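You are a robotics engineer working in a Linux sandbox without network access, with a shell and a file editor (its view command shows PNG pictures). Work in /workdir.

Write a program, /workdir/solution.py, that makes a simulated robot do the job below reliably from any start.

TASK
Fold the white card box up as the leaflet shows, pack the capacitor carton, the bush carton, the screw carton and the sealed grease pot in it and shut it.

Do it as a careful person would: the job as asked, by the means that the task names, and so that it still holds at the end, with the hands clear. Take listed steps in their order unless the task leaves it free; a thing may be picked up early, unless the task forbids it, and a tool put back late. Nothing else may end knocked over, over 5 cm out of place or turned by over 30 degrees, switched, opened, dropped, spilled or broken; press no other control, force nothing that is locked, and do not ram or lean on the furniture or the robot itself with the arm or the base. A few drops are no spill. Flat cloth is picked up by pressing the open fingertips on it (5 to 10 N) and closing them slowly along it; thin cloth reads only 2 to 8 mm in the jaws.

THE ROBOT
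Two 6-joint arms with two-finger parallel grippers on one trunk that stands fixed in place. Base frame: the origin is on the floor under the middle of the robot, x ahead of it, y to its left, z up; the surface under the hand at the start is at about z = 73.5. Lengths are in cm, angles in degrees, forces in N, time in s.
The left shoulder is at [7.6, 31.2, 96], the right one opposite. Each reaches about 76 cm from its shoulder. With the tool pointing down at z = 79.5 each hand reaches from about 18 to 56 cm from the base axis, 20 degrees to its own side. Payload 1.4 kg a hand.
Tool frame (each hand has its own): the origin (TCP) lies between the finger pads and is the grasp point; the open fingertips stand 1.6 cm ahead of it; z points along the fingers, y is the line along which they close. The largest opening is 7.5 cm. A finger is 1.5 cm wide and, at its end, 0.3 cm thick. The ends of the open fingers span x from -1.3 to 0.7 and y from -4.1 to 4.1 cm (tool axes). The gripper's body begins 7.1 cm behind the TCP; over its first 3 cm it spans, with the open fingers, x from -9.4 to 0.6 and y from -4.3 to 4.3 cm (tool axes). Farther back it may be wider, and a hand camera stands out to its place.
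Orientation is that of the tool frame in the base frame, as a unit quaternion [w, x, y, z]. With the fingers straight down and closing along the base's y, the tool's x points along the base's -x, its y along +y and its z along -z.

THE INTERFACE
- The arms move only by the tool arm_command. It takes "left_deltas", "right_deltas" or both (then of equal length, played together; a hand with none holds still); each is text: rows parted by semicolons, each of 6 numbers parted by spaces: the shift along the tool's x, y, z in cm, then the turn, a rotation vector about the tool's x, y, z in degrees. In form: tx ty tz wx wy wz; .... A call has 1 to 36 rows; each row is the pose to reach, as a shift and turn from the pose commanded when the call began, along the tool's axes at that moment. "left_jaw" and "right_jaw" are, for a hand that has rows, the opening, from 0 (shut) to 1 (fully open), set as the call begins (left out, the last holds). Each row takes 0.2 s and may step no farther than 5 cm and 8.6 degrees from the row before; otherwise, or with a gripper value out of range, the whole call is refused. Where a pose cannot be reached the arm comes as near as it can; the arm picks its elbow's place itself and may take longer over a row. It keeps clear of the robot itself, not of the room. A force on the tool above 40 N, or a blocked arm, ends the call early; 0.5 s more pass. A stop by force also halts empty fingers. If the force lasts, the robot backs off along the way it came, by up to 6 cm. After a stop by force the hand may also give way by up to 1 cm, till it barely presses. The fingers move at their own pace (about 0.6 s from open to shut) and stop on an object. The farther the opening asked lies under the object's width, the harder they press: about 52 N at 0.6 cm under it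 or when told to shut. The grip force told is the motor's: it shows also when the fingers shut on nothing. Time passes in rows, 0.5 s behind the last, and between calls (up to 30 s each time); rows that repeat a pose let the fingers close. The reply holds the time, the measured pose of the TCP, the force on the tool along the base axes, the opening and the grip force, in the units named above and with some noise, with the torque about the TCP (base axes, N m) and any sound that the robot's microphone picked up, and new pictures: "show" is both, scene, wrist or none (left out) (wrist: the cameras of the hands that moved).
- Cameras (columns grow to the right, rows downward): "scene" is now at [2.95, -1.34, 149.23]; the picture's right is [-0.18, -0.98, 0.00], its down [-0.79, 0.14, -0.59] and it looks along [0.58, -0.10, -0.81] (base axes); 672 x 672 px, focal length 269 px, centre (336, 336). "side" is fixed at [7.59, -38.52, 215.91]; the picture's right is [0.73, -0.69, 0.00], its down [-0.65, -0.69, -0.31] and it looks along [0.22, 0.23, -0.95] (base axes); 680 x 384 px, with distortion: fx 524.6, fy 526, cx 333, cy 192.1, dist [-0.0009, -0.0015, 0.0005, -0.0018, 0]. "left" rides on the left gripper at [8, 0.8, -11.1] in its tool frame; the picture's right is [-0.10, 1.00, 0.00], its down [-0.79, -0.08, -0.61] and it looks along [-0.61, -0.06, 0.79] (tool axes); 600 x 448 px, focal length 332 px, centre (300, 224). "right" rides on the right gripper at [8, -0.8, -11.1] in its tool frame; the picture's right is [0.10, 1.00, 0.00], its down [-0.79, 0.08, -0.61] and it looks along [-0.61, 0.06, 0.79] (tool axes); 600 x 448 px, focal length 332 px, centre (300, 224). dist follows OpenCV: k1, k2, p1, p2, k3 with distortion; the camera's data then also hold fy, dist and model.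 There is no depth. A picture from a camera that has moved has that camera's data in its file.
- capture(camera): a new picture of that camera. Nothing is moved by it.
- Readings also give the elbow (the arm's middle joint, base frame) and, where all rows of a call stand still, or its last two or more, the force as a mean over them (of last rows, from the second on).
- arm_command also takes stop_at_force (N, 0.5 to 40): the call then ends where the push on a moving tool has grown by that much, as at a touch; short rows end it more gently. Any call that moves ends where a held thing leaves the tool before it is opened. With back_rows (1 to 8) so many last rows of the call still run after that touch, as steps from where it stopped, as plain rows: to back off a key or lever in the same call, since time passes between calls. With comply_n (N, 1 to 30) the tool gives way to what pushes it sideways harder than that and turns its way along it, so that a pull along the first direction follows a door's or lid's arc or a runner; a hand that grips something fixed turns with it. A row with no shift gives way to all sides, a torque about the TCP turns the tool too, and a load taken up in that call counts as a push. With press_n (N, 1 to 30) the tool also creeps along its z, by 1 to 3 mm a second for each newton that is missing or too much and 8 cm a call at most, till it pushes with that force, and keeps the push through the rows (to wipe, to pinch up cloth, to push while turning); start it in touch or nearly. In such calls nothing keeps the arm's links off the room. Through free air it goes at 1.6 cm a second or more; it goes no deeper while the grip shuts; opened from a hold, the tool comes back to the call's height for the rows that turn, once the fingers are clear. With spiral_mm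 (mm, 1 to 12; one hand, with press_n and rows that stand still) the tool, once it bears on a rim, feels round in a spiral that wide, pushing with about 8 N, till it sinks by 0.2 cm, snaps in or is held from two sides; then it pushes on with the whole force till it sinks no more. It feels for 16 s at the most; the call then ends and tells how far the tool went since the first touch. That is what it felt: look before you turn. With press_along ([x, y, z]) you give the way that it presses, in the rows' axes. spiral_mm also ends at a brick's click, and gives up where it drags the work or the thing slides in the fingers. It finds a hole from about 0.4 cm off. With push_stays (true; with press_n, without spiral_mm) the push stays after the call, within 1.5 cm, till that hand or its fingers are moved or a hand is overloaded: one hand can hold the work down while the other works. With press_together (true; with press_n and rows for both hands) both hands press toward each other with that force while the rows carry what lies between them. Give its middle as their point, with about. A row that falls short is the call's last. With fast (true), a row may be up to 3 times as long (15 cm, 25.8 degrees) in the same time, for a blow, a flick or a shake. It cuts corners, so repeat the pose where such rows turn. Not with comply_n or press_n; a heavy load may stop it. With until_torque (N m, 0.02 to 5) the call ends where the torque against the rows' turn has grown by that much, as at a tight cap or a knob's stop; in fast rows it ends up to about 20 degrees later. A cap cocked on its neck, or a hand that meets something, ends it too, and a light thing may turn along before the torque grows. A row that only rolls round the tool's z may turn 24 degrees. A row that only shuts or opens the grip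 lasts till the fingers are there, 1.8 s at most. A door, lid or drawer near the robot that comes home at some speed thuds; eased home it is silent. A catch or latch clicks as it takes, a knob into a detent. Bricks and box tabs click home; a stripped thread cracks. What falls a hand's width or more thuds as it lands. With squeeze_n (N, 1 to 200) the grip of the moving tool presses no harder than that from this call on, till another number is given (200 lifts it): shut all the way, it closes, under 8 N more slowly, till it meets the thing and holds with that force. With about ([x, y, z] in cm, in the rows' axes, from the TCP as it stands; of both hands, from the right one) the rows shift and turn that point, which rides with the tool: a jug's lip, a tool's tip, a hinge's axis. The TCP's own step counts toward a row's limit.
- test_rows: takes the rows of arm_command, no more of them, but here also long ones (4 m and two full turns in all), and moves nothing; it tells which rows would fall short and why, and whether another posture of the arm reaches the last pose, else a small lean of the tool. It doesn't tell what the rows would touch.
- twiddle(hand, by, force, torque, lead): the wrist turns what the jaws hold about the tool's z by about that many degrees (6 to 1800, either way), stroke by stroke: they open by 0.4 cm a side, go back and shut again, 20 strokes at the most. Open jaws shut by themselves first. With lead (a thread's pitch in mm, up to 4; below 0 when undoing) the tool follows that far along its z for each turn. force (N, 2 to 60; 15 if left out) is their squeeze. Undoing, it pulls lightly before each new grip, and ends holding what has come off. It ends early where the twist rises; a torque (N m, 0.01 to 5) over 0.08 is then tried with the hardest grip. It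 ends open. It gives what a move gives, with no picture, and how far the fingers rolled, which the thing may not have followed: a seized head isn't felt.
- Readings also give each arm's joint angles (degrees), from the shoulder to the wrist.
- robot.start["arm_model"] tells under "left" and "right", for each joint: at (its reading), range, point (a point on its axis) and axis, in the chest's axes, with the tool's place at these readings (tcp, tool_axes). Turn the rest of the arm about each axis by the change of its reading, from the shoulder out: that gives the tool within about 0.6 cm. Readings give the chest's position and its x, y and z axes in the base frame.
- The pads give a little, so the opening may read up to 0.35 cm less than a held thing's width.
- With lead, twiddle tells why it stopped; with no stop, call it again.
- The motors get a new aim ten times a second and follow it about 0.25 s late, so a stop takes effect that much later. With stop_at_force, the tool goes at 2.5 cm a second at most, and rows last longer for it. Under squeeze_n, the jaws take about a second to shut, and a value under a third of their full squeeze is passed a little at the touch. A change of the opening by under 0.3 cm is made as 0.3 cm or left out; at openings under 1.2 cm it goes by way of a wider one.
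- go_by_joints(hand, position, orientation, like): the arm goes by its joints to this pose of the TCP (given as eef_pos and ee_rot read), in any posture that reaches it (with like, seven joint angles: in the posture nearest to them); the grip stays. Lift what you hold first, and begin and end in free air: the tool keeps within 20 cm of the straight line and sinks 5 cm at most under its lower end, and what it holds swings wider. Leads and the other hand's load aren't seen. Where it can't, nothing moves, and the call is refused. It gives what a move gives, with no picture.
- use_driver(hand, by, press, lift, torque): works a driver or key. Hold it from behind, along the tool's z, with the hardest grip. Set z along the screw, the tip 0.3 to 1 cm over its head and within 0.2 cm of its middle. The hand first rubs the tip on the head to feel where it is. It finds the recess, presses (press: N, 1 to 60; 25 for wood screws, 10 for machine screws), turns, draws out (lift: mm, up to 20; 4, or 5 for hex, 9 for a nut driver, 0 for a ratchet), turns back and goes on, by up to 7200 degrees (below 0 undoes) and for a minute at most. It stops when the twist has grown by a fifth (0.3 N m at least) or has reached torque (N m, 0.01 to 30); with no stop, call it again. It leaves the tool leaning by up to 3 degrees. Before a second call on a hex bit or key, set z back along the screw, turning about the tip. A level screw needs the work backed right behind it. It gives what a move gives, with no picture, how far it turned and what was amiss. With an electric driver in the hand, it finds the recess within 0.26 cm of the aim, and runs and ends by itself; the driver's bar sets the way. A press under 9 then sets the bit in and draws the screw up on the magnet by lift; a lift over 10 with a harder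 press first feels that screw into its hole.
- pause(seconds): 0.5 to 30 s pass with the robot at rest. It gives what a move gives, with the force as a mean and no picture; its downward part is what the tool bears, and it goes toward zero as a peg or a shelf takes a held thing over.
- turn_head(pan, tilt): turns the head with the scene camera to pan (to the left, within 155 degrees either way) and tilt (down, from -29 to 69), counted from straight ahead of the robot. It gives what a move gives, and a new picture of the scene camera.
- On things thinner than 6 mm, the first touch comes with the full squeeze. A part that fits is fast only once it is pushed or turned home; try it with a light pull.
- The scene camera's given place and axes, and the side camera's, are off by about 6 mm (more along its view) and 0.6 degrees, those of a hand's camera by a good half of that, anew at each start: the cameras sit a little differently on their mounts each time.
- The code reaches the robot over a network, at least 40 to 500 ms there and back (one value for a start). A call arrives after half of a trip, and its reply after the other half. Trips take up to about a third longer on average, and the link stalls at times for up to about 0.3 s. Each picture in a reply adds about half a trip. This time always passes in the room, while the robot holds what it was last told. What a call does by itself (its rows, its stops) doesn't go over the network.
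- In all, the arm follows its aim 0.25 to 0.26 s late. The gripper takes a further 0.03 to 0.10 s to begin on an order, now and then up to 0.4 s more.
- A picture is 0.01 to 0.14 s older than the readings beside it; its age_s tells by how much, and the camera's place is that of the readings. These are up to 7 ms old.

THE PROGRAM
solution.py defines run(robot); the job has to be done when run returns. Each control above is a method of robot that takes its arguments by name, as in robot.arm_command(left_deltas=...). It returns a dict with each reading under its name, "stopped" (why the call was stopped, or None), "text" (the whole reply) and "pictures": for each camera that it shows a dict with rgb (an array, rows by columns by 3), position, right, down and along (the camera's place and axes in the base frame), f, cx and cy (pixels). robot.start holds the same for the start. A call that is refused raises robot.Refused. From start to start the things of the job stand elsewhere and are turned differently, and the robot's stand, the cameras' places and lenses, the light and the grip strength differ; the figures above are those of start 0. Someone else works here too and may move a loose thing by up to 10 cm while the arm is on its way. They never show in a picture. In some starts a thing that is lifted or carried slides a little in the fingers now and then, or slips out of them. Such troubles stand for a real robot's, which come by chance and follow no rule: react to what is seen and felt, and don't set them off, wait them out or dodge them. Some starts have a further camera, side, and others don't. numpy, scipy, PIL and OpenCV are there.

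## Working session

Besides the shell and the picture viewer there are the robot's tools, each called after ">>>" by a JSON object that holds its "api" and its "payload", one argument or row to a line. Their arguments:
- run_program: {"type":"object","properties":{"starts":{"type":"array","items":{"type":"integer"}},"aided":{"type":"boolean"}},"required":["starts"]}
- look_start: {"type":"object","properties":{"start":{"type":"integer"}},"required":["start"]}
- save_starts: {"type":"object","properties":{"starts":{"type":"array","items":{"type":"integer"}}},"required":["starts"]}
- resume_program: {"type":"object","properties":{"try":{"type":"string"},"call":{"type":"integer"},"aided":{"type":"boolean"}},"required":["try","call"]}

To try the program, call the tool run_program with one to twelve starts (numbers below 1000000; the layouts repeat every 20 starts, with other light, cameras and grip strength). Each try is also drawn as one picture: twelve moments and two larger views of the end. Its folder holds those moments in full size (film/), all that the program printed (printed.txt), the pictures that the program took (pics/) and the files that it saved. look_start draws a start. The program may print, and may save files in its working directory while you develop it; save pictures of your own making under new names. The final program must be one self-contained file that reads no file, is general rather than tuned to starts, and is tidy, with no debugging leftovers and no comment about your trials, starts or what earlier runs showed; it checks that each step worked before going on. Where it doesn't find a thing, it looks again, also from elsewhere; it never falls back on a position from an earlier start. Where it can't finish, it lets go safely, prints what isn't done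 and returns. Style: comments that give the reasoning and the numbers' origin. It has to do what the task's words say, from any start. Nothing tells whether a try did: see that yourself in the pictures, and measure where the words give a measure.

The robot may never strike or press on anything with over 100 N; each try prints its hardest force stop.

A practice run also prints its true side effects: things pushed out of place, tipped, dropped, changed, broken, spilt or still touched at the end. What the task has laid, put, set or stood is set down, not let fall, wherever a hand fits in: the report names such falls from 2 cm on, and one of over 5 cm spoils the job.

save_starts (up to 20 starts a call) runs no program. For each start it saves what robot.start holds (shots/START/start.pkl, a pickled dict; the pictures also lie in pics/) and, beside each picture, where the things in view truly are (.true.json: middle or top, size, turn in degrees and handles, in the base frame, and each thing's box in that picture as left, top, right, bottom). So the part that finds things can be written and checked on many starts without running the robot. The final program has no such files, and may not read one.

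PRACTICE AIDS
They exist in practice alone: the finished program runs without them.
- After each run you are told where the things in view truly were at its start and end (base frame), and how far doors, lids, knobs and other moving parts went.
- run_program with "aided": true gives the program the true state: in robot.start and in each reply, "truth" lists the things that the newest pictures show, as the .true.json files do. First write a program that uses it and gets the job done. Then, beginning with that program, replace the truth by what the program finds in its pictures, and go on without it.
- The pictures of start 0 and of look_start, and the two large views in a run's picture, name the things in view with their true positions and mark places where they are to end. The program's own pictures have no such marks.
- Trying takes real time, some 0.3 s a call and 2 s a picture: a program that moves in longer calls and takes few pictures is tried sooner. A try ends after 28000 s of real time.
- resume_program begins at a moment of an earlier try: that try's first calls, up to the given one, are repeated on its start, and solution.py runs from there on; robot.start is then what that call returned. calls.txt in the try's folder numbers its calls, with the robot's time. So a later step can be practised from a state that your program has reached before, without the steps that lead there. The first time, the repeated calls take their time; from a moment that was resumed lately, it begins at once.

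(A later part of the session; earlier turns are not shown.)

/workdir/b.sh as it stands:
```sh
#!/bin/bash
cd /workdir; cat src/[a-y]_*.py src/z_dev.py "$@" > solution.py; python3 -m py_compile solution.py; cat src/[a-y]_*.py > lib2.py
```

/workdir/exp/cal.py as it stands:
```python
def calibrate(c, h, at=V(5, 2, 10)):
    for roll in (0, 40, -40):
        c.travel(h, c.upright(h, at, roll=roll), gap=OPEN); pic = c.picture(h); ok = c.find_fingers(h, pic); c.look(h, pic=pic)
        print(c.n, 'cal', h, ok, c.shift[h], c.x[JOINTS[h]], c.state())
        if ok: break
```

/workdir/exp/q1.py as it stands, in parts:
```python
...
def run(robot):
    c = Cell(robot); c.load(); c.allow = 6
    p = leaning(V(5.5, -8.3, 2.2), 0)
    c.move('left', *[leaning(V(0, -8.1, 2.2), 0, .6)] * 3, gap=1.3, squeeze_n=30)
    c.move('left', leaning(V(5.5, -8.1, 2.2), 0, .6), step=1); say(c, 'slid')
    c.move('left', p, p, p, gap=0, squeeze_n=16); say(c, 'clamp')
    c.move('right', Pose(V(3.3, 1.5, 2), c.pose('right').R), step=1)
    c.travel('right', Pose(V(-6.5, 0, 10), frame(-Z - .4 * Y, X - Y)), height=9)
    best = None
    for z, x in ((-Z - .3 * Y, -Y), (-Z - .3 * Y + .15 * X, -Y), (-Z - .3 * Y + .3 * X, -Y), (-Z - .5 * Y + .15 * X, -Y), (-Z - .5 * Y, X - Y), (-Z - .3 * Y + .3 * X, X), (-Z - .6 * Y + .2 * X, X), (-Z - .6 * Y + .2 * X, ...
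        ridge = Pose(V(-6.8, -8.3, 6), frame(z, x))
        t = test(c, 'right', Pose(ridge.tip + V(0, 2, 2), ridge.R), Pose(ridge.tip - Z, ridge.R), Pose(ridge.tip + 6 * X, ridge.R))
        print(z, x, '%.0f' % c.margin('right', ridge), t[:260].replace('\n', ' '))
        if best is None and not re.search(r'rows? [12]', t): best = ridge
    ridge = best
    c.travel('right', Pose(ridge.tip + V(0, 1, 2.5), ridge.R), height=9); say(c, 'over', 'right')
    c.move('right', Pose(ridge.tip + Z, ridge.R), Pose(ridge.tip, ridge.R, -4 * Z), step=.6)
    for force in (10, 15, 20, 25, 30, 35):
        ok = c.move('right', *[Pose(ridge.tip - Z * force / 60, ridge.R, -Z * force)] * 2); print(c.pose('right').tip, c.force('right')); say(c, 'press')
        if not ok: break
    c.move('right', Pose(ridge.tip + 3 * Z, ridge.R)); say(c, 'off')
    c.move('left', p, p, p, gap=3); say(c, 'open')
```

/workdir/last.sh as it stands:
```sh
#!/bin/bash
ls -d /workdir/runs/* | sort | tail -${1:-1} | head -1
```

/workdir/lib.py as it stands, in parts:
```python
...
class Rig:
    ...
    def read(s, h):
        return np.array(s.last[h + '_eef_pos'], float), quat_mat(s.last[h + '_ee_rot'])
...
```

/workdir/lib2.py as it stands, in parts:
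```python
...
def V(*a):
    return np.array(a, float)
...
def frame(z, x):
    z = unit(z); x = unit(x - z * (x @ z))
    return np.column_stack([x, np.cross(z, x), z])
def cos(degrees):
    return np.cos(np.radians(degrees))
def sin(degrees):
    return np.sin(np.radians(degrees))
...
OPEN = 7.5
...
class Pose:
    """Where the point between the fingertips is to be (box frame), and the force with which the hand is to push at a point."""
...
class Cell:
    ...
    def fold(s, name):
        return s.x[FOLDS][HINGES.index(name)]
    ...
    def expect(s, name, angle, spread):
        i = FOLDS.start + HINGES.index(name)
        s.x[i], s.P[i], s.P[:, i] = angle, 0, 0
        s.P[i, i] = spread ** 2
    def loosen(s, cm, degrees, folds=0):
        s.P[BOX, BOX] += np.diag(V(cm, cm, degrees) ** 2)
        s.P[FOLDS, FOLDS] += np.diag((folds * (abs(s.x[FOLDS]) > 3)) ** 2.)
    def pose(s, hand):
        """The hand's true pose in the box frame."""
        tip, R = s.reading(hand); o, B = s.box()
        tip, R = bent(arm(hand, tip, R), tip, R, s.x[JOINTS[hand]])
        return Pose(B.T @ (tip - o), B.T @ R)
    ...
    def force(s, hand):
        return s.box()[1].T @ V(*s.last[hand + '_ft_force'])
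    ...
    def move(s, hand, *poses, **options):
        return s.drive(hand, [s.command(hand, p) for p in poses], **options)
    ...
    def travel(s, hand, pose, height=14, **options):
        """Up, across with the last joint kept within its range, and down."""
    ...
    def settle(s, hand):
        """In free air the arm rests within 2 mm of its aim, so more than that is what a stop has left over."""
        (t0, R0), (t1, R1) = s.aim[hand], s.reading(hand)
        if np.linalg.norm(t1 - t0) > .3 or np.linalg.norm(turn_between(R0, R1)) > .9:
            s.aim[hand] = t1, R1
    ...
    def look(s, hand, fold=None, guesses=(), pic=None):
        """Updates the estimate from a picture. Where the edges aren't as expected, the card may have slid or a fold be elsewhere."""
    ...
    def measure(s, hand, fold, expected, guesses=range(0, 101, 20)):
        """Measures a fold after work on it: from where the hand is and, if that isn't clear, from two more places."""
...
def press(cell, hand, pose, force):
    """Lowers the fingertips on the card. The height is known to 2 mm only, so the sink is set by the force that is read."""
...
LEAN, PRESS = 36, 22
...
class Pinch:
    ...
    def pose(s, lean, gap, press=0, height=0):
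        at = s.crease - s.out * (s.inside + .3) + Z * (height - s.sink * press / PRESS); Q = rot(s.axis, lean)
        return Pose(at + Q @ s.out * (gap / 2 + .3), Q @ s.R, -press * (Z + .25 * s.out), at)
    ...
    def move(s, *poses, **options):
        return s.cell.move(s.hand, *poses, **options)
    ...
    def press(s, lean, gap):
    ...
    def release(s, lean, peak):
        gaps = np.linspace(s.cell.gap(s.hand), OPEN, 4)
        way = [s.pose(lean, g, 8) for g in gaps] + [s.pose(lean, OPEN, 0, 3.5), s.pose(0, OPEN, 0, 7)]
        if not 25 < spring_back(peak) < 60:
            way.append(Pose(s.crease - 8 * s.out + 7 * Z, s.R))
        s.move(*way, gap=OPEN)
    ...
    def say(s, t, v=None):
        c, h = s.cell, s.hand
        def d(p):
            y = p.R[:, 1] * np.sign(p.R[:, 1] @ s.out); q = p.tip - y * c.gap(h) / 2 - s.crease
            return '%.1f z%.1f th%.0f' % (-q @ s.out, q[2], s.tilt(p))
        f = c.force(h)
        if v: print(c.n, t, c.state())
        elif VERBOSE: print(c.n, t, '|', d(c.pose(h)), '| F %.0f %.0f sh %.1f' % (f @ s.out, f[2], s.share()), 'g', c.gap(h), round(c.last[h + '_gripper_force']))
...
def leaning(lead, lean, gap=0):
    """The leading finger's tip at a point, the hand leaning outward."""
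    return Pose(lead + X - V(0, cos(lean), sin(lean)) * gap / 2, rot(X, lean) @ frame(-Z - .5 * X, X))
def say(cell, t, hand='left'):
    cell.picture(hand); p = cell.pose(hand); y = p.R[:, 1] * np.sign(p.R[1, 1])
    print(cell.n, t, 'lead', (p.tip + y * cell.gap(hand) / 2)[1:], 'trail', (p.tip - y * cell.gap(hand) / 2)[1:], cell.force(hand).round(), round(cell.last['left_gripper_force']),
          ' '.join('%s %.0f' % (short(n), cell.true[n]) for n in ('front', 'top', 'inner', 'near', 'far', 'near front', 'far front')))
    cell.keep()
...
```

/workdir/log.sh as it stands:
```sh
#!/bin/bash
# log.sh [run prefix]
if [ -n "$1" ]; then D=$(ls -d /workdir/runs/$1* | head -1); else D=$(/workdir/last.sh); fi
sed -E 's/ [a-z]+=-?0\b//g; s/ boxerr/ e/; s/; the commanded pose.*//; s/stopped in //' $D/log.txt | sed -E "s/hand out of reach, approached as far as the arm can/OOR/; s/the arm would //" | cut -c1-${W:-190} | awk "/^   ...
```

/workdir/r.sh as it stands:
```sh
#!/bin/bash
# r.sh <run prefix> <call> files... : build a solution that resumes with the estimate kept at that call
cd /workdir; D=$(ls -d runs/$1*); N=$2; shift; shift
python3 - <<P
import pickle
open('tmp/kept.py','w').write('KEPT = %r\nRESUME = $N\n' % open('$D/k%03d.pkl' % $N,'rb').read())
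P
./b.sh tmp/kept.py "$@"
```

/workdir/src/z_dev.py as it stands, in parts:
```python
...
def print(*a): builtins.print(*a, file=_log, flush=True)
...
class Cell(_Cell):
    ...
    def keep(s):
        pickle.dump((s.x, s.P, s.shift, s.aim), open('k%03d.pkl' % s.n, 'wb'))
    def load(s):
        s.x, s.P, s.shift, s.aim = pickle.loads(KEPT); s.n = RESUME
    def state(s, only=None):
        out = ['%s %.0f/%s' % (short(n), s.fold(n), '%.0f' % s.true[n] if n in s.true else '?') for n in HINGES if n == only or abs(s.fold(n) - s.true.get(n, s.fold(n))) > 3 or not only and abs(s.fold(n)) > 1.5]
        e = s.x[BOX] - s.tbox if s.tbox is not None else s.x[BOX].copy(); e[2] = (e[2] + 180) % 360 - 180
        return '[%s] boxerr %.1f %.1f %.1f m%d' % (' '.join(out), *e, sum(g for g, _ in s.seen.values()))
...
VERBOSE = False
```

```bash
cd /workdir; python3 - <<'E'
s=open('exp/q1.py').read()
a=s.index("    p = leaning(V(5.5"); b=s.index("    c.move('right', Pose(V(3.3")
s=s[:a]+"    p = leaning(V(0, -8.37, 2.2), 0)\n    c.move('left', p, p, p, gap=0, squeeze_n=16); say(c, 'clamp')\n"+s[b:]
s=s.replace("V(-6.5, 0, 10)","V(-6.8, 2, 10)").replace("V(-6.8, -8.3, 6)","V(-7.3, -8.4, 6)")
s=s.replace("c.travel('right', Pose(ridge.tip + V(0, 1, 2.5), ridge.R), height=9)","c.move('right', Pose(V(-7.3, 2, 10), ridge.R), Pose(ridge.tip + V(0, 1, 1.5), ridge.R)); c.settle('right')")
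s=s.replace("if not ok: break","if not ok or c.pose('right').tip[2] < 4: break")
open('exp/q1.py','w').write(s)
E
./r.sh 061_start8 319 exp/cal.py exp/q1.py
```

```text
(no output)
```

>>> {"api": "resume_program", "payload": {
  "try": "061_start8",
  "call": 319,
  "aided": true
}}

```text
start 8: the program crashed; ended at 503 s after 2 calls; force stops 0; side effects: kitbox is still touched; kitbox front is still touched; kitbox inner is still touched; picture: runs/063_start8/film.png
truly, at the start (base frame, cm): white card box middle [40.6, -18.4, 73.6], turned -178.0 degrees; capacitor carton middle [55.3, 15.7, 75.8], turned -123.0 degrees; white card box inside top [40.6, -18.6, 73.8], turned -178.0 degrees; bush carton middle [46.4, 13.2, 75.7], turned -123.0 degrees; screw carton middle [46.1, 21.8, 75.6], turned -123.0 degrees; sealed grease pot middle [38.1, 18.7, 75.7], turned -123.0 degrees; white card box right front ear middle [28.4, -7.6, 73.6], turned to -0.0 degrees (shut 90.0, open 0.0); white card box right side middle [28.8, -18.9, 73.6], turned to -0.0 degrees (shut 90.0, open 0.0); white card box front wall middle [40.2, -7.1, 73.6], turned to -0.0 degrees (shut 90.0, open 0.0); white card box wall top middle [40.1, -4.1, 73.6], turned to -0.0 degrees (shut 90.0, open 0.0); white card box inner wall middle [40.0, -1.2, 73.6], turned to -0.0 degrees (shut 90.0, open 0.0); white card box right back ear middle [29.2, -30.1, 73.6], turned to 0.0 degrees (shut 90.0, open 0.0); white card box back wall middle [41.0, -29.8, 73.6], turned to -0.0 degrees (shut 90.0, open 0.0); white card box left front ear middle [52.0, -6.8, 73.6], turned to -0.0 degrees (shut 90.0, open 0.0); white card box left side middle [52.4, -18.0, 73.6], turned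 to 0.0 degrees (shut 90.0, open 0.0); white card box right lid wing middle [30.6, -41.3, 73.6], turned to 0.0 degrees (shut 90.0, open 0.0)
truly, at the end (base frame, cm): white card box middle [40.9, -19.8, 73.9], turned 179.0 degrees; capacitor carton middle [55.3, 15.7, 75.8], turned -123.0 degrees; white card box inside top [40.9, -20.0, 74.0], turned 179.0 degrees; bush carton middle [46.4, 13.2, 75.7], turned -123.0 degrees; screw carton middle [46.1, 21.8, 75.6], turned -123.0 degrees; sealed grease pot middle [38.1, 18.7, 75.7], turned -123.0 degrees; white card box front wall middle [41.1, -11.2, 76.8], turned to 90.5 degrees (shut 90.0, open 0.0); white card box inner wall middle [41.1, -11.9, 77.1], turned to 119.2 degrees (shut 90.0, open 0.0); white card box wall top middle [41.1, -11.7, 79.6], turned to 60.3 degrees (shut 90.0, open 0.0); white card box right front ear middle [34.8, -11.4, 76.9], turned to 90.0 degrees (shut 90.0, open 0.0); white card box right back ear middle [34.4, -28.1, 76.4], turned to 89.7 degrees (shut 90.0, open 0.0); white card box right side middle [31.7, -19.7, 76.6], turned to 87.9 degrees (shut 90.0, open 0.0); white card box back wall middle [40.7, -31.1, 73.6], turned to 1.6 degrees (shut 90.0, open 0.0); white card box left back ear middle [47.0, -28.2, 76.4], turned to 92.6 degrees (shut 90.0, open 0.0); white card box left side middle [50.2, -20.1, 76.6], turned to 87.9 degrees (shut 90.0, open 0.0); white card box lid middle [40.4, -41.9, 73.6], turned to -0.0 degrees (shut 90.0, open 0.0)
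truly, parts that move: white card box right front ear turns from 90 (shut) to 0 (open) degrees: -0 at the start, -0 to 90 on the way, 90 at the end; white card box right side turns from 90 (shut) to 0 (open) degrees: -0 at the start, -0 to 87.9 on the way, 87.9 at the end; white card box front wall turns from 90 (shut) to 0 (open) degrees: -0 at the start, -0 to 90.5 on the way, 90.5 at the end; white card box wall top turns from 90 (shut) to 0 (open) degrees: -0 at the start, -0 to 60.4 on the way, 60.3 at the end; white card box inner wall turns from 90 (shut) to 0 (open) degrees: -0 at the start, -0 to 119.2 on the way, 119.2 at the end; white card box right back ear turns from 90 (shut) to 0 (open) degrees: 0 at the start, 0 to 89.7 on the way, 89.7 at the end; white card box back wall turns from 90 (shut) to 0 (open) degrees: -0 at the start, -0 to 1.6 on the way, 1.6 at the end; white card box left front ear turns from 90 (shut) to 0 (open) degrees: -0 at the start, -0 to -0 on the way, -0 at the end
Traceback (most recent call last):
  File "solution.py", line 774, in run
    c.move('left', p, p, p, gap=0, squeeze_n=16); say(c, 'clamp')
                                                  ~~~^^^^^^^^^^^^
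  File "solution.py", line 650, in say
    ' '.join('%s %.0f' % (short(n), cell.true[n]) for n in ('front', 'top', 'inner', 'near', 'far', 'near front', 'far front')))
    ~~~~~~~~^^^^^^^^^^^^^^^^^^^^^^^^^^^^^^^^^^^^^^^^^^^^^^^^^^^^^^^^^^^^^^^^^^^^^^^^^^^^^^^^^^^^^^^^^^^^^^^^^^^^^^^^^^^^^^^^^^^
  File "solution.py", line 650, in <genexpr>
    ' '.join('%s %.0f' % (short(n), cell.true[n]) for n in ('front', 'top', 'inner', 'near', 'far', 'near front', 'far front')))
                                    ~~~~~~~~~^^^
KeyError: 'far front'
```

```bash
cd /workdir; W=250 ./log.sh | head -60
```

```text
(no output)
```

```bash
cd /workdir; sed -i "s/cell.true\[n\]) for n in ('front'/cell.true.get(n, -1)) for n in ('front'/" src/i_front.py; sed -i "s/p = leaning(V(0, -8.37, 2.2), 0)$/p = c.pose('left')/" exp/q1.py; ./r.sh 061_start8 319 exp/cal.py exp/q1.py
```

```text
(no output)
```

>>> {"api": "resume_program", "payload": {
  "try": "061_start8",
  "call": 319,
  "aided": true
}}

```text
start 8: the program ran to its end; ended at 523 s after 31 calls; force stops 0; side effects: kitbox front is still touched; kitbox inner is still touched; picture: runs/064_start8/film.png
truly, at the start (base frame, cm): white card box middle [40.6, -18.4, 73.6], turned -178.0 degrees; capacitor carton middle [55.3, 15.7, 75.8], turned -123.0 degrees; white card box inside top [40.6, -18.6, 73.8], turned -178.0 degrees; bush carton middle [46.4, 13.2, 75.7], turned -123.0 degrees; screw carton middle [46.1, 21.8, 75.6], turned -123.0 degrees; sealed grease pot middle [38.1, 18.7, 75.7], turned -123.0 degrees; white card box right front ear middle [28.4, -7.6, 73.6], turned to -0.0 degrees (shut 90.0, open 0.0); white card box right side middle [28.8, -18.9, 73.6], turned to -0.0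 degrees (shut 90.0, open 0.0); white card box front wall middle [40.2, -7.1, 73.6], turned to -0.0 degrees (shut 90.0, open 0.0); white card box wall top middle [40.1, -4.1, 73.6], turned to -0.0 degrees (shut 90.0, open 0.0); white card box inner wall middle [40.0, -1.2, 73.6], turned to -0.0 degrees (shut 90.0, open 0.0); white card box right back ear middle [29.2, -30.1, 73.6], turned to 0.0 degrees (shut 90.0, open 0.0); white card box back wall middle [41.0, -29.8, 73.6], turned to -0.0 degrees (shut 90.0, open 0.0); white card box left front ear middle [52.0, -6.8, 73.6], turned to -0.0 degrees (shut 90.0, open 0.0); white card box left side middle [52.4, -18.0, 73.6], turned to 0.0 degrees (shut 90.0, open 0.0); white card box right lid wing middle [30.6, -41.3, 73.6], turned to 0.0 degrees (shut 90.0, open 0.0)
truly, at the end (base frame, cm): white card box middle [41.0, -19.0, 73.6], turned 179.0 degrees; capacitor carton middle [55.3, 15.7, 75.8], turned -123.0 degrees; white card box inside top [41.0, -19.2, 73.8], turned 179.0 degrees; bush carton middle [46.4, 13.2, 75.7], turned -123.0 degrees; screw carton middle [46.1, 21.8, 75.6], turned -123.0 degrees; sealed grease pot middle [38.1, 18.7, 75.7], turned -123.0 degrees; white card box inner wall middle [41.1, -11.9, 77.1], turned to 105.7 degrees (shut 90.0, open 0.0); white card box front wall middle [41.2, -10.3, 76.3], turned to 88.5 degrees (shut 90.0, open 0.0); white card box wall top middle [41.2, -10.5, 79.2], turned to 49.6 degrees (shut 90.0, open 0.0); white card box right front ear middle [34.8, -10.5, 76.4], turned to 89.5 degrees (shut 90.0, open 0.0); white card box left front ear middle [47.5, -10.8, 76.4], turned to 89.5 degrees (shut 90.0, open 0.0); white card box left side middle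 [50.2, -19.2, 76.3], turned to 88.0 degrees (shut 90.0, open 0.0); white card box right side middle [31.7, -18.8, 76.3], turned to 87.9 degrees (shut 90.0, open 0.0); white card box left back ear middle [47.1, -27.3, 76.4], turned to 92.5 degrees (shut 90.0, open 0.0); white card box right back ear middle [34.5, -27.2, 76.4], turned to 89.6 degrees (shut 90.0, open 0.0); white card box back wall middle [40.8, -30.3, 73.6], turned to -0.0 degrees (shut 90.0, open 0.0)
truly, parts that move: white card box right front ear turns from 90 (shut) to 0 (open) degrees: -0 at the start, -0 to 90 on the way, 89.5 at the end; white card box right side turns from 90 (shut) to 0 (open) degrees: -0 at the start, -0 to 88 on the way, 87.9 at the end; white card box front wall turns from 90 (shut) to 0 (open) degrees: -0 at the start, -0 to 90.5 on the way, 88.5 at the end; white card box wall top turns from 90 (shut) to 0 (open) degrees: -0 at the start, -0 to 62.6 on the way, 49.6 at the end; white card box inner wall turns from 90 (shut) to 0 (open) degrees: -0 at the start, -0 to 119.1 on the way, 105.7 at the end; white card box right back ear turns from 90 (shut) to 0 (open) degrees: 0 at the start, 0 to 89.7 on the way, 89.6 at the end; white card box back wall turns from 90 (shut) to 0 (open) degrees: -0 at the start, -0.5 to -0 on the way, -0 at the end; white card box left front ear turns from 90 (shut) to 0 (open) degrees: -0 at the start, -0 to 90 on the way, 89.5 at the end
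```

```bash
cd /workdir; W=250 ./log.sh | head -60
```

```text
321 clamp lead [-8.34  1.28] trail [-9.22  1.28] [-1.  3.  1.] 17 front 90 top 60 inner 180 near 88 far 88 nf 90 ff -1
[-0.  -0.3 -1. ] [-0. -1. -0.] 15 right hand would fall short: row 1, 2, 3 (row 1: meet the other arm; short by 6.3 cm and 32.0 degrees; no clear posture reaches the last pose from here; it does with the tool turned by [0.0, 14.0, 4.0] degrees about 
[ 0.15 -0.3  -1.  ] [-0. -1. -0.] 15 right hand would fall short: row 1, 2, 3 (row 1: meet the other arm; short by 5.9 cm and 32.0 degrees; no clear posture reaches the last pose from here; it does with the tool turned by [1.0, 14.0, 4.0] degrees abo
[ 0.3 -0.3 -1. ] [-0. -1. -0.] 11 every row is in reach
[ 0.15 -0.5  -1.  ] [-0. -1. -0.] 18 every row is in reach
[-0.  -0.5 -1. ] [ 1. -1.  0.] 39 right hand would fall short: row 1, 2, 3 (row 1: meet the other arm; short by 5.5 cm and 2.0 degrees; no clear posture reaches the last pose from here; it does with the tool turned by [-22.0, 18.0, 9.0] degrees about
[ 0.3 -0.3 -1. ] [1. 0. 0.] -28 right hand would fall short: row 1, 2, 3 (row 1: joint 4 at its end (1 is at the shoulder); short by 3.2 cm and 16.0 degrees; no clear posture reaches the last pose from here; it does with the tool turned by [10.0, -9.
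[ 0.2 -0.6 -1. ] [1. 0. 0.] 13 every row is in reach
[ 0.2 -0.6 -1. ] [0. 1. 0.] 24 right hand would fall short: row 3 (row 3: meet the other arm; short by 0.6 cm and 0.0 degrees; no clear posture reaches the last pose from here; it does with the tool turned by [-15.0, 0.0, 3.0] degrees about the base 
325 over lead [-7.3   7.54] trail [-7.3   7.54] [11.  2.  1.] 17 front 90 top 60 inner 180 near 88 far 88 nf 90 ff 90
[-7.29 -8.13  5.77] [-5.07  2.45 14.2 ]
328 press lead [-8.35  1.27] trail [-9.23  1.27] [-0.  1.  3.] 17 front 90 top 61 inner 180 near 88 far 88 nf 90 ff 90
[-7.27 -8.12  5.65] [ 1.31  2.94 18.6 ]
330 press lead [-8.36  1.27] trail [-9.24  1.27] [-1.  1.  2.] 17 front 90 top 61 inner 180 near 88 far 88 nf 90 ff 90
[-7.13 -8.12  5.44] [-1.05  5.27 23.3 ]
332 press lead [-8.38  1.26] trail [-9.25  1.27] [-0.  0.  3.] 16 front 90 top 61 inner 180 near 88 far 88 nf 90 ff 90
[-7.05 -8.08  5.22] [-2.76  5.52 29.3 ]
334 press lead [-8.39  1.26] trail [-9.27  1.27] [0. 0. 2.] 16 front 90 top 61 inner 180 near 88 far 88 nf 90 ff 90
[-6.9  -8.03  4.79] [ 0.47  4.42 30.5 ]
336 press lead [-8.39  1.25] trail [-9.27  1.26] [-1.  0.  2.] 17 front 90 top 62 inner 180 near 88 far 88 nf 90 ff 90
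[-6.83 -8.04  4.69] [-4.44  4.67 36.1 ]
338 press lead [-8.41  1.25] trail [-9.29  1.26] [-0.  1.  2.] 17 front 90 top 62 inner 180 near 88 far 88 nf 90 ff 90
340 off lead [-8.42  1.26] trail [-9.3   1.27] [-1.  1.  2.] 16 front 90 top 63 inner 180 near 88 far 88 nf 90 ff 90
342 open lead [-7.33  1.24] trail [-10.32   1.26] [ 1. -1.  2.] 1 front 88 top 50 inner 155 near 88 far 88 nf 90 ff 90
```

```bash
cd /workdir
cat > exp/q2.py <<'E'
def tell(c, p, t):
    p.say(t); print('      top %.0f inner %.0f front %.0f' % (c.true['top'], c.true['inner'] - c.true['top'], c.true['front']), 'box', c.tbox)
def crease_top(c, p, goal, squeeze=17):
    start = c.fold('inner'); L = p.length
    p.inside = min(OPEN - .9 - L * cos(start), 5.4); a = p.inside - .43
    def gap(angle, lean):
        if angle < 90 + lean:
            return (a + .65 + L * cos(angle)) * cos(lean) + L * sin(angle) * sin(lean) + T / 2
        return (a * sin(angle) + .79 + T / 2 * cos(angle)) / sin(angle - lean)
    c.travel(p.hand, p.pose(0, OPEN, 0, 7), height=7, gap=OPEN); c.loosen(.3, 1); c.look(p.hand)
    p.press(0, OPEN); tell(c, p, 'down')
    steps = [[(t, 5) for t in np.linspace(start, 95, 5)]] + [[(90 + l, l) for l in ls] for ls in ((9, 13, 17), (21, 25, 29), (32, 35, 38))] + [[(t, 38)] * 2 for t in np.arange(goal, 130, -10)[::-1]]
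    for way in steps:
        poses = [p.pose(l, min(gap(t, l), OPEN), PRESS) for t, l in way]; t, l = way[-1]
        if t > 130: p.sink += np.clip((27 - c.force(p.hand)[2]) * .025, -.2, .25)
        ok = p.move(*poses, gap=gap(t, l) - .4, squeeze_n=squeeze if t < 130 else 26); tell(c, p, '%d %d gap %.1f' % (t, l, gap(t, l)))
    p.release(38, goal); tell(c, p, 'off')
    c.expect('top', 30, 15); c.measure(p.hand, 'inner', 75); print(c.state())
def run(robot):
    global VERBOSE
    c = Cell(robot); c.load(); c.allow = 3; VERBOSE = True
    p = Pinch(c, 'right', 'inner')
    crease_top(c, p, 155); c.keep()
    crease_top(c, p, 172); c.keep()
E
./r.sh 054_start5 264 exp/cal.py exp/q2.py
```

```text
(no output)
```

>>> {"api": "resume_program", "payload": {
  "try": "054_start5",
  "call": 264,
  "aided": true
}}

```text
start 5: the program ran to its end; ended at 523 s after 28 calls; force stops 0; side effects: none; picture: runs/065_start5/film.png
truly, at the start (base frame, cm): white card box middle [41.6, -18.5, 73.6], turned -171.0 degrees; capacitor carton middle [58.9, 30.7, 75.8], turned -7.0 degrees; white card box inside top [41.6, -18.7, 73.8], turned -171.0 degrees; bush carton middle [65.2, 24.0, 75.7], turned -7.0 degrees; screw carton middle [57.6, 19.8, 75.6], turned -7.0 degrees; sealed grease pot middle [64.0, 14.0, 75.7], turned -7.0 degrees; white card box right front ear middle [28.1, -9.2, 73.6], turned to -0.0 degrees (shut 90.0, open 0.0); white card box front wall middle [39.8, -7.3, 73.6], turned to -0.0 degrees (shut 90.0, open 0.0); white card box wall top middle [39.3, -4.4, 73.6], turned to -0.0 degrees (shut 90.0, open 0.0); white card box inner wall middle [38.9, -1.5, 73.6], turned to -0.0 degrees (shut 90.0, open 0.0); white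 card box right side middle [29.9, -20.4, 73.6], turned to 0.0 degrees (shut 90.0, open 0.0); white card box left front ear middle [51.4, -5.6, 73.6], turned to -0.0 degrees (shut 90.0, open 0.0); white card box left side middle [53.2, -16.7, 73.6], turned to 0.0 degrees (shut 90.0, open 0.0); white card box right back ear middle [31.7, -31.5, 73.6], turned to 0.0 degrees (shut 90.0, open 0.0); white card box back wall middle [43.3, -29.7, 73.6], turned to -0.0 degrees (shut 90.0, open 0.0); white card box left back ear middle [55.0, -27.8, 73.6], turned to 0.0 degrees (shut 90.0, open 0.0)
truly, at the end (base frame, cm): white card box middle [43.6, -21.0, 73.7], turned -171.0 degrees; capacitor carton middle [58.9, 30.7, 75.8], turned -7.0 degrees; white card box inside top [43.6, -21.1, 73.8], turned -171.0 degrees; bush carton middle [65.2, 24.0, 75.7], turned -7.0 degrees; screw carton middle [57.6, 19.8, 75.6], turned -7.0 degrees; sealed grease pot middle [64.0, 14.0, 75.7], turned -7.0 degrees; white card box right front ear middle [35.4, -13.9, 77.0], turned to 90.7 degrees (shut 90.0, open 0.0); white card box left front ear middle [48.8, -11.8, 76.6], turned to 91.7 degrees (shut 90.0, open 0.0); white card box front wall middle [41.8, -9.8, 73.7], turned to 0.0 degrees (shut 90.0, open 0.0); white card box inner wall middle [41.3, -6.5, 76.3], turned to 88.1 degrees (shut 90.0, open 0.0); white card box wall top middle [41.3, -6.8, 73.7], turned to 1.6 degrees (shut 90.0, open 0.0); white card box right side middle [33.9, -22.5, 76.2], turned to 74.8 degrees (shut 90.0, open 0.0); white card box left side middle [52.9, -19.5, 76.3], turned to 83.3 degrees (shut 90.0, open 0.0); white card box right back ear middle [38.0, -30.3, 77.0], turned to 89.6 degrees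 (shut 90.0, open 0.0); white card box left back ear middle [51.4, -28.2, 76.6], turned to 89.1 degrees (shut 90.0, open 0.0); white card box back wall middle [45.4, -32.2, 73.7], turned to -0.1 degrees (shut 90.0, open 0.0)
truly, parts that move: white card box right front ear turns from 90 (shut) to 0 (open) degrees: -0 at the start, -0 to 90.7 on the way, 90.7 at the end; white card box front wall turns from 90 (shut) to 0 (open) degrees: -0 at the start, -0 to 1.6 on the way, 0 at the end; white card box wall top turns from 90 (shut) to 0 (open) degrees: -0 at the start, -0 to 16 on the way, 1.6 at the end; white card box inner wall turns from 90 (shut) to 0 (open) degrees: -0 at the start, -0 to 154.6 on the way, 88.1 at the end; white card box right side turns from 90 (shut) to 0 (open) degrees: 0 at the start, 0 to 74.8 on the way, 74.8 at the end; white card box left front ear turns from 90 (shut) to 0 (open) degrees: -0 at the start, -0 to 91.8 on the way, 91.7 at the end; white card box left side turns from 90 (shut) to 0 (open) degrees: 0 at the start, 0 to 83.3 on the way, 83.3 at the end; white card box right back ear turns from 90 (shut) to 0 (open) degrees: 0 at the start, 0 to 89.6 on the way, 89.6 at the end
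```

```bash
cd /workdir; W=250 ./log.sh | head -70
```

```text
268 down a=3.0 sink 0.00 | 3.5 z-0.1 th-1 | F 6 27 sh 0.0 g 7.42 0
268 down | 3.5 z-0.1 th-1 | F 6 27 sh 0.0 g 7.42 0
      top 2 inner 48 front -0 box [  43.6  -20.9 -171. ]
269 95 5 gap 3.3 | 3.7 z-0.3 th5 | F 5 28 sh 0.1 g 4.93 0
      top 7 inner 73 front -0 box [  43.6  -20.9 -171. ]
270 107 17 gap 3.2 | 3.6 z-0.2 th16 | F 2 27 sh 0.0 g 3.28 6
      top 14 inner 106 front -0 box [  43.6  -20.9 -171. ]
271 119 29 gap 3.0 | 3.4 z-0.1 th28 | F 0 25 sh 0.1 g 2.59 0
      top 10 inner 125 front -0 box [  43.6  -20.9 -171. ]
272 128 38 gap 2.7 | 3.3 z-0.0 th38 | F -0 22 sh 0.1 g 2.23 0
      top 10 inner 131 front -0 box [  43.6  -20.9 -171. ]
273 135 38 gap 2.5 | 3.3 z-0.1 th38 | F -0 24 sh 0.4 g 2.12 0
      top 7 inner 135 front -0 box [  43.6  -20.9 -171. ]
274 145 38 gap 2.2 | 3.3 z-0.1 th38 | F 1 25 sh 0.4 g 1.76 0
      top 10 inner 140 front -0 box [  43.6  -20.9 -171. ]
275 155 38 gap 2.0 | 3.2 z-0.1 th38 | F 0 25 sh 0.4 g 1.44 0
      top 10 inner 147 front -0 box [  43.6  -20.9 -171. ]
276 off | 12.0 z7.1 th-0 | F 2 -1 sh 0.4 g 7.49 0
      top 3 inner 80 front 0 box [  43.6  -20.9 -171. ]
277 inner ok +1 (32, 36) 0.7 [top 32/3 inner 84/83] e 0.3 0.0 -0.2 m130
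[top 32/3 inner 84/83 near 74/75 nf 91/91 nb 90/90 far 84/83 ff 91/92 fb 89/89] e 0.3 0.0 -0.2 m130
281 down a=5.4 sink 0.00 | 5.9 z-0.1 th-1 | F 6 27 sh 0.1 g 7.42 0
281 down | 5.9 z-0.1 th-1 | F 6 27 sh 0.1 g 7.42 0
      top 3 inner 80 front 0 box [  43.6  -20.9 -171. ]
282 95 5 gap 5.7 | 6.0 z-0.1 th4 | F 5 29 sh 0.1 g 5.9 14
      top 6 inner 110 front 2 box [  43.6  -20.9 -171. ]
283 107 17 gap 5.5 | 6.0 z-0.1 th16 | F 2 27 sh 0.1 g 5.11 0
      top 7 inner 123 front 1 box [  43.6  -20.9 -171. ]
284 119 29 gap 5.1 | 5.9 z-0.1 th28 | F 0 26 sh 0.0 g 4.72 0
      top 6 inner 124 front 1 box [  43.6  -21.  -171. ]
285 128 38 gap 4.6 | 5.8 z-0.1 th37 | F -0 24 sh 0.3 g 4.14 0
      top 7 inner 130 front 2 box [  43.6  -20.9 -171. ]
286 132 38 gap 4.4 | 5.8 z-0.0 th37 | F 1 22 sh 0.3 g 3.96 0
      top 7 inner 132 front 1 box [  43.6  -20.9 -171. ]
287 142 38 gap 3.9 | 5.7 z-0.0 th38 | F 0 24 sh 0.2 g 3.31 0
      top 6 inner 141 front 0 box [  43.6  -20.9 -171. ]
288 152 38 gap 3.3 | 5.7 z-0.1 th37 | F -0 26 sh 0.2 g 2.74 0
      top 9 inner 146 front 0 box [  43.6  -20.9 -171. ]
289 162 38 gap 2.6 | 5.6 z-0.1 th38 | F -1 25 sh 0.4 g 2.2 0
      top 8 inner 153 front 0 box [  43.6  -21.  -171. ]
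290 172 38 gap 1.9 | 5.6 z-0.1 th38 | F -0 24 sh 0.6 g 1.33 0
      top 16 inner 155 front 0 box [  43.6  -21.  -171. ]
291 off | 11.9 z7.1 th-0 | F 1 -1 sh 0.4 g 7.49 0
      top 2 inner 88 front 0 box [  43.6  -21.  -171. ]
292 inner ok +1 (32, 35) 0.7 [top 28/2 inner 90/90] e 0.3 0.0 -0.2 m132
[top 28/2 inner 90/90 near 74/75 nf 91/91 nb 90/90 far 85/83 ff 91/92 fb 89/89] e 0.3 0.0 -0.2 m132
```

```bash
cd /workdir
python3 - <<'E'
s=open('exp/q1.py').read()
a=s.index("    best = None"); b=s.index("    c.move('right', Pose(V(-7.3, 2, 10)")
s=s[:a]+"    ridge = Pose(V(-7.3, -8.3, 6), frame(-Z - .5 * Y + .15 * X, -Y))\n"+s[b:]
s=s.replace("c.move('left', p, p, p, gap=0, squeeze_n=16)","c.move('left', p, p, p, p, p, p, gap=1.15, squeeze_n=30)")
open('exp/q1.py','w').write(s)
E
./r.sh 061_start8 319 exp/cal.py exp/q1.py
```

```text
(no output)
```

>>> {"api": "resume_program", "payload": {
  "try": "061_start8",
  "call": 319,
  "aided": true
}}

```text
start 8: the program ran to its end; ended at 519 s after 15 calls; force stops 0; side effects: kitbox front is still touched; kitbox inner is still touched; picture: runs/066_start8/film.png
truly, at the start (base frame, cm): white card box middle [40.6, -18.4, 73.6], turned -178.0 degrees; capacitor carton middle [55.3, 15.7, 75.8], turned -123.0 degrees; white card box inside top [40.6, -18.6, 73.8], turned -178.0 degrees; bush carton middle [46.4, 13.2, 75.7], turned -123.0 degrees; screw carton middle [46.1, 21.8, 75.6], turned -123.0 degrees; sealed grease pot middle [38.1, 18.7, 75.7], turned -123.0 degrees; white card box right front ear middle [28.4, -7.6, 73.6], turned to -0.0 degrees (shut 90.0, open 0.0); white card box right side middle [28.8, -18.9, 73.6], turned to -0.0 degrees (shut 90.0, open 0.0);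 white card box front wall middle [40.2, -7.1, 73.6], turned to -0.0 degrees (shut 90.0, open 0.0); white card box wall top middle [40.1, -4.1, 73.6], turned to -0.0 degrees (shut 90.0, open 0.0); white card box inner wall middle [40.0, -1.2, 73.6], turned to -0.0 degrees (shut 90.0, open 0.0); white card box right back ear middle [29.2, -30.1, 73.6], turned to 0.0 degrees (shut 90.0, open 0.0); white card box back wall middle [41.0, -29.8, 73.6], turned to -0.0 degrees (shut 90.0, open 0.0); white card box left front ear middle [52.0, -6.8, 73.6], turned to -0.0 degrees (shut 90.0, open 0.0); white card box left side middle [52.4, -18.0, 73.6], turned to 0.0 degrees (shut 90.0, open 0.0); white card box right lid wing middle [30.6, -41.3, 73.6], turned to 0.0 degrees (shut 90.0, open 0.0)
truly, at the end (base frame, cm): white card box middle [40.8, -19.0, 73.7], turned 179.0 degrees; capacitor carton middle [55.3, 15.7, 75.8], turned -123.0 degrees; white card box inside top [40.8, -19.2, 73.8], turned 179.0 degrees; bush carton middle [46.4, 13.2, 75.7], turned -123.0 degrees; screw carton middle [46.1, 21.8, 75.6], turned -123.0 degrees; sealed grease pot middle [38.1, 18.7, 75.7], turned -123.0 degrees; white card box inner wall middle [41.0, -11.9, 77.1], turned to 107.5 degrees (shut 90.0, open 0.0); white card box front wall middle [41.0, -10.3, 76.3], turned to 88.6 degrees (shut 90.0, open 0.0); white card box wall top middle [41.0, -10.5, 79.2], turned to 47.7 degrees (shut 90.0, open 0.0); white card box right front ear middle [34.7, -10.5, 76.4], turned to 89.5 degrees (shut 90.0, open 0.0); white card box left front ear middle [47.3, -10.8, 76.4], turned to 89.5 degrees (shut 90.0, open 0.0); white card box left side middle [50.1, -19.2, 76.3], turned to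 87.8 degrees (shut 90.0, open 0.0); white card box right side middle [31.6, -18.8, 76.3], turned to 87.7 degrees (shut 90.0, open 0.0); white card box left back ear middle [46.9, -27.4, 76.4], turned to 92.4 degrees (shut 90.0, open 0.0); white card box right back ear middle [34.3, -27.2, 76.4], turned to 89.5 degrees (shut 90.0, open 0.0); white card box back wall middle [40.5, -30.3, 73.6], turned to 0.0 degrees (shut 90.0, open 0.0)
truly, parts that move: white card box right front ear turns from 90 (shut) to 0 (open) degrees: -0 at the start, -0 to 90 on the way, 89.5 at the end; white card box right side turns from 90 (shut) to 0 (open) degrees: -0 at the start, -0 to 87.9 on the way, 87.7 at the end; white card box front wall turns from 90 (shut) to 0 (open) degrees: -0 at the start, -0 to 90.5 on the way, 88.6 at the end; white card box wall top turns from 90 (shut) to 0 (open) degrees: -0 at the start, -0 to 60.4 on the way, 47.7 at the end; white card box inner wall turns from 90 (shut) to 0 (open) degrees: -0 at the start, -0 to 120.3 on the way, 107.5 at the end; white card box right back ear turns from 90 (shut) to 0 (open) degrees: 0 at the start, 0 to 89.7 on the way, 89.5 at the end; white card box back wall turns from 90 (shut) to 0 (open) degrees: -0 at the start, -0 to -0 on the way, 0 at the end; white card box left front ear turns from 90 (shut) to 0 (open) degrees: -0 at the start, -0 to 89.9 on the way, 89.5 at the end
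```

```bash
cd /workdir; W=250 ./log.sh | head -60
```

```text
321 clamp lead [-8.3   1.12] trail [-9.46  1.13] [ 1. -1.  0.] 3 front 90 top 56 inner 176 near 88 far 88 nf 90 ff -1
325 over lead [-7.19  7.5 ] trail [-7.19  7.5 ] [4. 0. 2.] 3 front 90 top 56 inner 176 near 88 far 88 nf 90 ff 90
[-6.91 -7.15  4.03] [4.77 1.14 1.3 ]
328 press lead [-8.31  1.12] trail [-9.47  1.13] [ 1. -0.  0.] 2 front 90 top 56 inner 176 near 88 far 88 nf 90 ff 90
[-6.6  -6.56  3.17] [9.57 1.18 2.8 ]
330 press lead [-8.31  1.12] trail [-9.47  1.13] [ 0. -0.  1.] 3 front 90 top 56 inner 176 near 88 far 88 nf 90 ff 90
332 off lead [-8.3   1.12] trail [-9.46  1.13] [ 1. -1.  0.] 2 front 90 top 56 inner 176 near 88 far 88 nf 90 ff 90
334 open lead [-7.34  1.08] trail [-10.32   1.1 ] [ 4. -4.  0.] 2 front 89 top 48 inner 155 near 88 far 88 nf 90 ff 90
```

```bash
cd /workdir; sed -i "s/ridge = Pose(V(-7.3, -8.3, 6), frame(-Z - .5 \* Y + .15 \* X, -Y))/ridge = Pose(V(-7.3, -8.55, 6), frame(-Z - .3 * Y + .3 * X, -Y))/" exp/q1.py; ./r.sh 061_start8 319 exp/cal.py exp/q1.py
```

```text
(no output)
```

>>> {"api": "resume_program", "payload": {
  "try": "061_start8",
  "call": 319,
  "aided": true
}}

```text
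start 8: the program ran to its end; ended at 524 s after 23 calls; force stops 0; side effects: kitbox front is still touched; kitbox inner is still touched; picture: runs/067_start8/film.png
truly, at the start (base frame, cm): white card box middle [40.6, -18.4, 73.6], turned -178.0 degrees; capacitor carton middle [55.3, 15.7, 75.8], turned -123.0 degrees; white card box inside top [40.6, -18.6, 73.8], turned -178.0 degrees; bush carton middle [46.4, 13.2, 75.7], turned -123.0 degrees; screw carton middle [46.1, 21.8, 75.6], turned -123.0 degrees; sealed grease pot middle [38.1, 18.7, 75.7], turned -123.0 degrees; white card box right front ear middle [28.4, -7.6, 73.6], turned to -0.0 degrees (shut 90.0, open 0.0); white card box right side middle [28.8, -18.9, 73.6], turned to -0.0 degrees (shut 90.0, open 0.0); white card box front wall middle [40.2, -7.1, 73.6], turned to -0.0 degrees (shut 90.0, open 0.0); white card box wall top middle [40.1, -4.1, 73.6], turned to -0.0 degrees (shut 90.0, open 0.0); white card box inner wall middle [40.0, -1.2, 73.6], turned to -0.0 degrees (shut 90.0, open 0.0); white card box right back ear middle [29.2, -30.1, 73.6], turned to 0.0 degrees (shut 90.0, open 0.0); white card box back wall middle [41.0, -29.8, 73.6], turned to -0.0 degrees (shut 90.0, open 0.0); white card box left front ear middle [52.0, -6.8, 73.6], turned to -0.0 degrees (shut 90.0, open 0.0); white card box left side middle [52.4, -18.0, 73.6], turned to 0.0 degrees (shut 90.0, open 0.0); white card box right lid wing middle [30.6, -41.3, 73.6], turned to 0.0 degrees (shut 90.0, open 0.0)
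truly, at the end (base frame, cm): white card box middle [40.7, -18.8, 73.6], turned 178.0 degrees; capacitor carton middle [55.3, 15.7, 75.8], turned -123.0 degrees; white card box inside top [40.7, -19.0, 73.8], turned 178.0 degrees; bush carton middle [46.4, 13.2, 75.7], turned -123.0 degrees; screw carton middle [46.1, 21.8, 75.6], turned -123.0 degrees; sealed grease pot middle [38.1, 18.7, 75.7], turned -123.0 degrees; white card box inner wall middle [40.9, -11.7, 77.0], turned to 104.1 degrees (shut 90.0, open 0.0); white card box front wall middle [41.0, -10.1, 76.3], turned to 88.4 degrees (shut 90.0, open 0.0); white card box wall top middle [41.0, -10.3, 79.2], turned to 51.5 degrees (shut 90.0, open 0.0); white card box right front ear middle [34.6, -10.3, 76.4], turned to 89.5 degrees (shut 90.0, open 0.0); white card box left front ear middle [47.2, -10.7, 76.4], turned to 89.5 degrees (shut 90.0, open 0.0); white card box left side middle [49.9, -19.1, 76.3], turned to 88.2 degrees (shut 90.0, open 0.0); white card box right side middle [31.5, -18.5, 76.3], turned to 88.1 degrees (shut 90.0, open 0.0); white card box left back ear middle [46.8, -27.2, 76.4], turned to 92.3 degrees (shut 90.0, open 0.0); white card box right back ear middle [34.2, -27.0, 76.4], turned to 89.4 degrees (shut 90.0, open 0.0); white card box back wall middle [40.4, -30.1, 73.7], turned to 0.0 degrees (shut 90.0, open 0.0)
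truly, parts that move: white card box right front ear turns from 90 (shut) to 0 (open) degrees: -0 at the start, -0 to 90 on the way, 89.5 at the end; white card box right side turns from 90 (shut) to 0 (open) degrees: -0 at the start, -0 to 88.3 on the way, 88.1 at the end; white card box front wall turns from 90 (shut) to 0 (open) degrees: -0 at the start, -0 to 90.5 on the way, 88.4 at the end; white card box wall top turns from 90 (shut) to 0 (open) degrees: -0 at the start, -0 to 69.7 on the way, 51.5 at the end; white card box inner wall turns from 90 (shut) to 0 (open) degrees: -0 at the start, -0 to 120.3 on the way, 104.1 at the end; white card box right back ear turns from 90 (shut) to 0 (open) degrees: 0 at the start, 0 to 89.7 on the way, 89.4 at the end; white card box back wall turns from 90 (shut) to 0 (open) degrees: -0 at the start, -1.2 to -0 on the way, 0 at the end; white card box left front ear turns from 90 (shut) to 0 (open) degrees: -0 at the start, -0 to 89.9 on the way, 89.5 at the end
```

```bash
cd /workdir; W=250 ./log.sh | head -60
```

```text
321 clamp lead [-8.3   1.12] trail [-9.46  1.13] [ 1. -1.  0.] 3 front 90 top 56 inner 176 near 88 far 88 nf 90 ff -1
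325 over lead [-7.42  7.48] trail [-7.42  7.48] [3. 0. 2.] 3 front 90 top 56 inner 176 near 88 far 88 nf 90 ff 90
[-7.39 -8.33  5.79] [-0.86  1.88 14.2 ]
328 press lead [-8.32  1.11] trail [-9.48  1.12] [ 1. -1.  1.] 2 front 90 top 58 inner 177 near 88 far 88 nf 90 ff 90
[-7.36 -8.36  5.65] [-2.59  3.13 19.3 ]
330 press lead [-8.34  1.11] trail [-9.48  1.12] [-1. -1.  1.] 2 front 90 top 62 inner 177 near 88 far 88 nf 90 ff 90
[-7.24 -8.37  5.38] [-1.23  4.47 23.4 ]
332 press lead [-8.39  1.1 ] trail [-9.51  1.11] [ 1. -1.  2.] 1 front 90 top 70 inner 178 near 88 far 88 nf 90 ff 90
[-7.12 -8.31  5.17] [-0.8   3.28 27.4 ]
334 press lead [-8.4  1.1] trail [-9.52  1.11] [-0. -1.  1.] 2 front 90 top 70 inner 178 near 88 far 88 nf 90 ff 90
[-6.98 -8.26  4.77] [-0.89  2.98 30.3 ]
336 press lead [-8.4   1.09] trail [-9.52  1.1 ] [ 1. -1.  1.] 1 front 90 top 70 inner 178 near 88 far 88 nf 90 ff 90
[-6.95 -8.27  4.66] [-7.1   3.49 35.8 ]
338 press lead [-8.43  1.1 ] trail [-9.55  1.11] [ 0. -1.  1.] 1 front 90 top 70 inner 178 near 88 far 88 nf 90 ff 90
340 off lead [-8.4  1.1] trail [-9.52  1.11] [-0. -1.  1.] 1 front 90 top 67 inner 178 near 88 far 88 nf 90 ff 90
342 open lead [-7.5   1.04] trail [-10.49   1.09] [-1.  2.  0.] 1 front 88 top 52 inner 156 near 88 far 88 nf 90 ff 90
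```

```bash
cd /workdir; python3 - <<'E'
s=open('exp/q1.py').read()
s=s.replace("(10, 15, 20, 25, 30, 35)","(10, 18, 25)")
s=s.replace("    c.move('right', Pose(ridge.tip + 3 * Z","""    for gap, n in ((.8, 9), (0, 16), (0, 30), (1.3, 30), (0, 9)):
        c.move('left', p, p, p, p, p, gap=gap, squeeze_n=n); print(c.pose('right').tip, c.force('right')); say(c, 'squeeze %s %s' % (gap, n))
    c.move('right', Pose(ridge.tip + 3 * Z""")
open('exp/q1.py','w').write(s)
E
./r.sh 061_start8 319 exp/cal.py exp/q1.py
```

```text
(no output)
```

>>> {"api": "resume_program", "payload": {
  "try": "061_start8",
  "call": 319,
  "aided": true
}}

```text
start 8: the program ran to its end; ended at 530 s after 27 calls; force stops 0; side effects: none; picture: runs/068_start8/film.png
truly, at the start (base frame, cm): white card box middle [40.6, -18.4, 73.6], turned -178.0 degrees; capacitor carton middle [55.3, 15.7, 75.8], turned -123.0 degrees; white card box inside top [40.6, -18.6, 73.8], turned -178.0 degrees; bush carton middle [46.4, 13.2, 75.7], turned -123.0 degrees; screw carton middle [46.1, 21.8, 75.6], turned -123.0 degrees; sealed grease pot middle [38.1, 18.7, 75.7], turned -123.0 degrees; white card box right front ear middle [28.4, -7.6, 73.6], turned to -0.0 degrees (shut 90.0, open 0.0); white card box right side middle [28.8, -18.9, 73.6], turned to -0.0 degrees (shut 90.0, open 0.0); white card box front wall middle [40.2, -7.1, 73.6], turned to -0.0 degrees (shut 90.0, open 0.0); white card box wall top middle [40.1, -4.1, 73.6], turned to -0.0 degrees (shut 90.0, open 0.0); white card box inner wall middle [40.0, -1.2, 73.6], turned to -0.0 degrees (shut 90.0, open 0.0); white card box right back ear middle [29.2, -30.1, 73.6], turned to 0.0 degrees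 (shut 90.0, open 0.0); white card box back wall middle [41.0, -29.8, 73.6], turned to -0.0 degrees (shut 90.0, open 0.0); white card box left front ear middle [52.0, -6.8, 73.6], turned to -0.0 degrees (shut 90.0, open 0.0); white card box left side middle [52.4, -18.0, 73.6], turned to 0.0 degrees (shut 90.0, open 0.0); white card box right lid wing middle [30.6, -41.3, 73.6], turned to 0.0 degrees (shut 90.0, open 0.0)
truly, at the end (base frame, cm): white card box middle [40.8, -19.7, 73.7], turned 179.0 degrees; capacitor carton middle [55.3, 15.7, 75.8], turned -123.0 degrees; white card box inside top [40.8, -19.8, 73.8], turned 179.0 degrees; bush carton middle [46.4, 13.2, 75.7], turned -123.0 degrees; screw carton middle [46.1, 21.8, 75.6], turned -123.0 degrees; sealed grease pot middle [38.1, 18.7, 75.7], turned -123.0 degrees; white card box inner wall middle [41.0, -11.7, 76.4], turned to 96.4 degrees (shut 90.0, open 0.0); white card box front wall middle [41.0, -11.0, 76.3], turned to 89.5 degrees (shut 90.0, open 0.0); white card box wall top middle [41.0, -11.3, 79.0], turned to 82.7 degrees (shut 90.0, open 0.0); white card box right front ear middle [34.8, -11.2, 76.4], turned to 89.6 degrees (shut 90.0, open 0.0); white card box left front ear middle [47.3, -11.4, 76.4], turned to 89.6 degrees (shut 90.0, open 0.0); white card box left side middle [50.0, -19.9, 76.3], turned to 88.9 degrees (shut 90.0, open 0.0); white card box right side middle [31.7, -19.5, 76.3], turned to 88.9 degrees (shut 90.0, open 0.0); white card box left back ear middle [46.9, -28.0, 76.4], turned to 92.4 degrees (shut 90.0, open 0.0); white card box right back ear middle [34.4, -27.9, 76.4], turned to 89.5 degrees (shut 90.0, open 0.0); white card box back wall middle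 [40.6, -31.0, 73.7], turned to -0.0 degrees (shut 90.0, open 0.0)
truly, parts that move: white card box right front ear turns from 90 (shut) to 0 (open) degrees: -0 at the start, -0 to 90 on the way, 89.6 at the end; white card box right side turns from 90 (shut) to 0 (open) degrees: -0 at the start, -0 to 88.9 on the way, 88.9 at the end; white card box front wall turns from 90 (shut) to 0 (open) degrees: -0 at the start, -0 to 90.5 on the way, 89.5 at the end; white card box wall top turns from 90 (shut) to 0 (open) degrees: -0 at the start, -0 to 84.3 on the way, 82.7 at the end; white card box inner wall turns from 90 (shut) to 0 (open) degrees: -0 at the start, -0 to 120.3 on the way, 96.4 at the end; white card box right back ear turns from 90 (shut) to 0 (open) degrees: 0 at the start, 0 to 89.7 on the way, 89.5 at the end; white card box back wall turns from 90 (shut) to 0 (open) degrees: -0 at the start, -1.4 to 0.4 on the way, -0 at the end; white card box left front ear turns from 90 (shut) to 0 (open) degrees: -0 at the start, -0 to 89.9 on the way, 89.6 at the end
```

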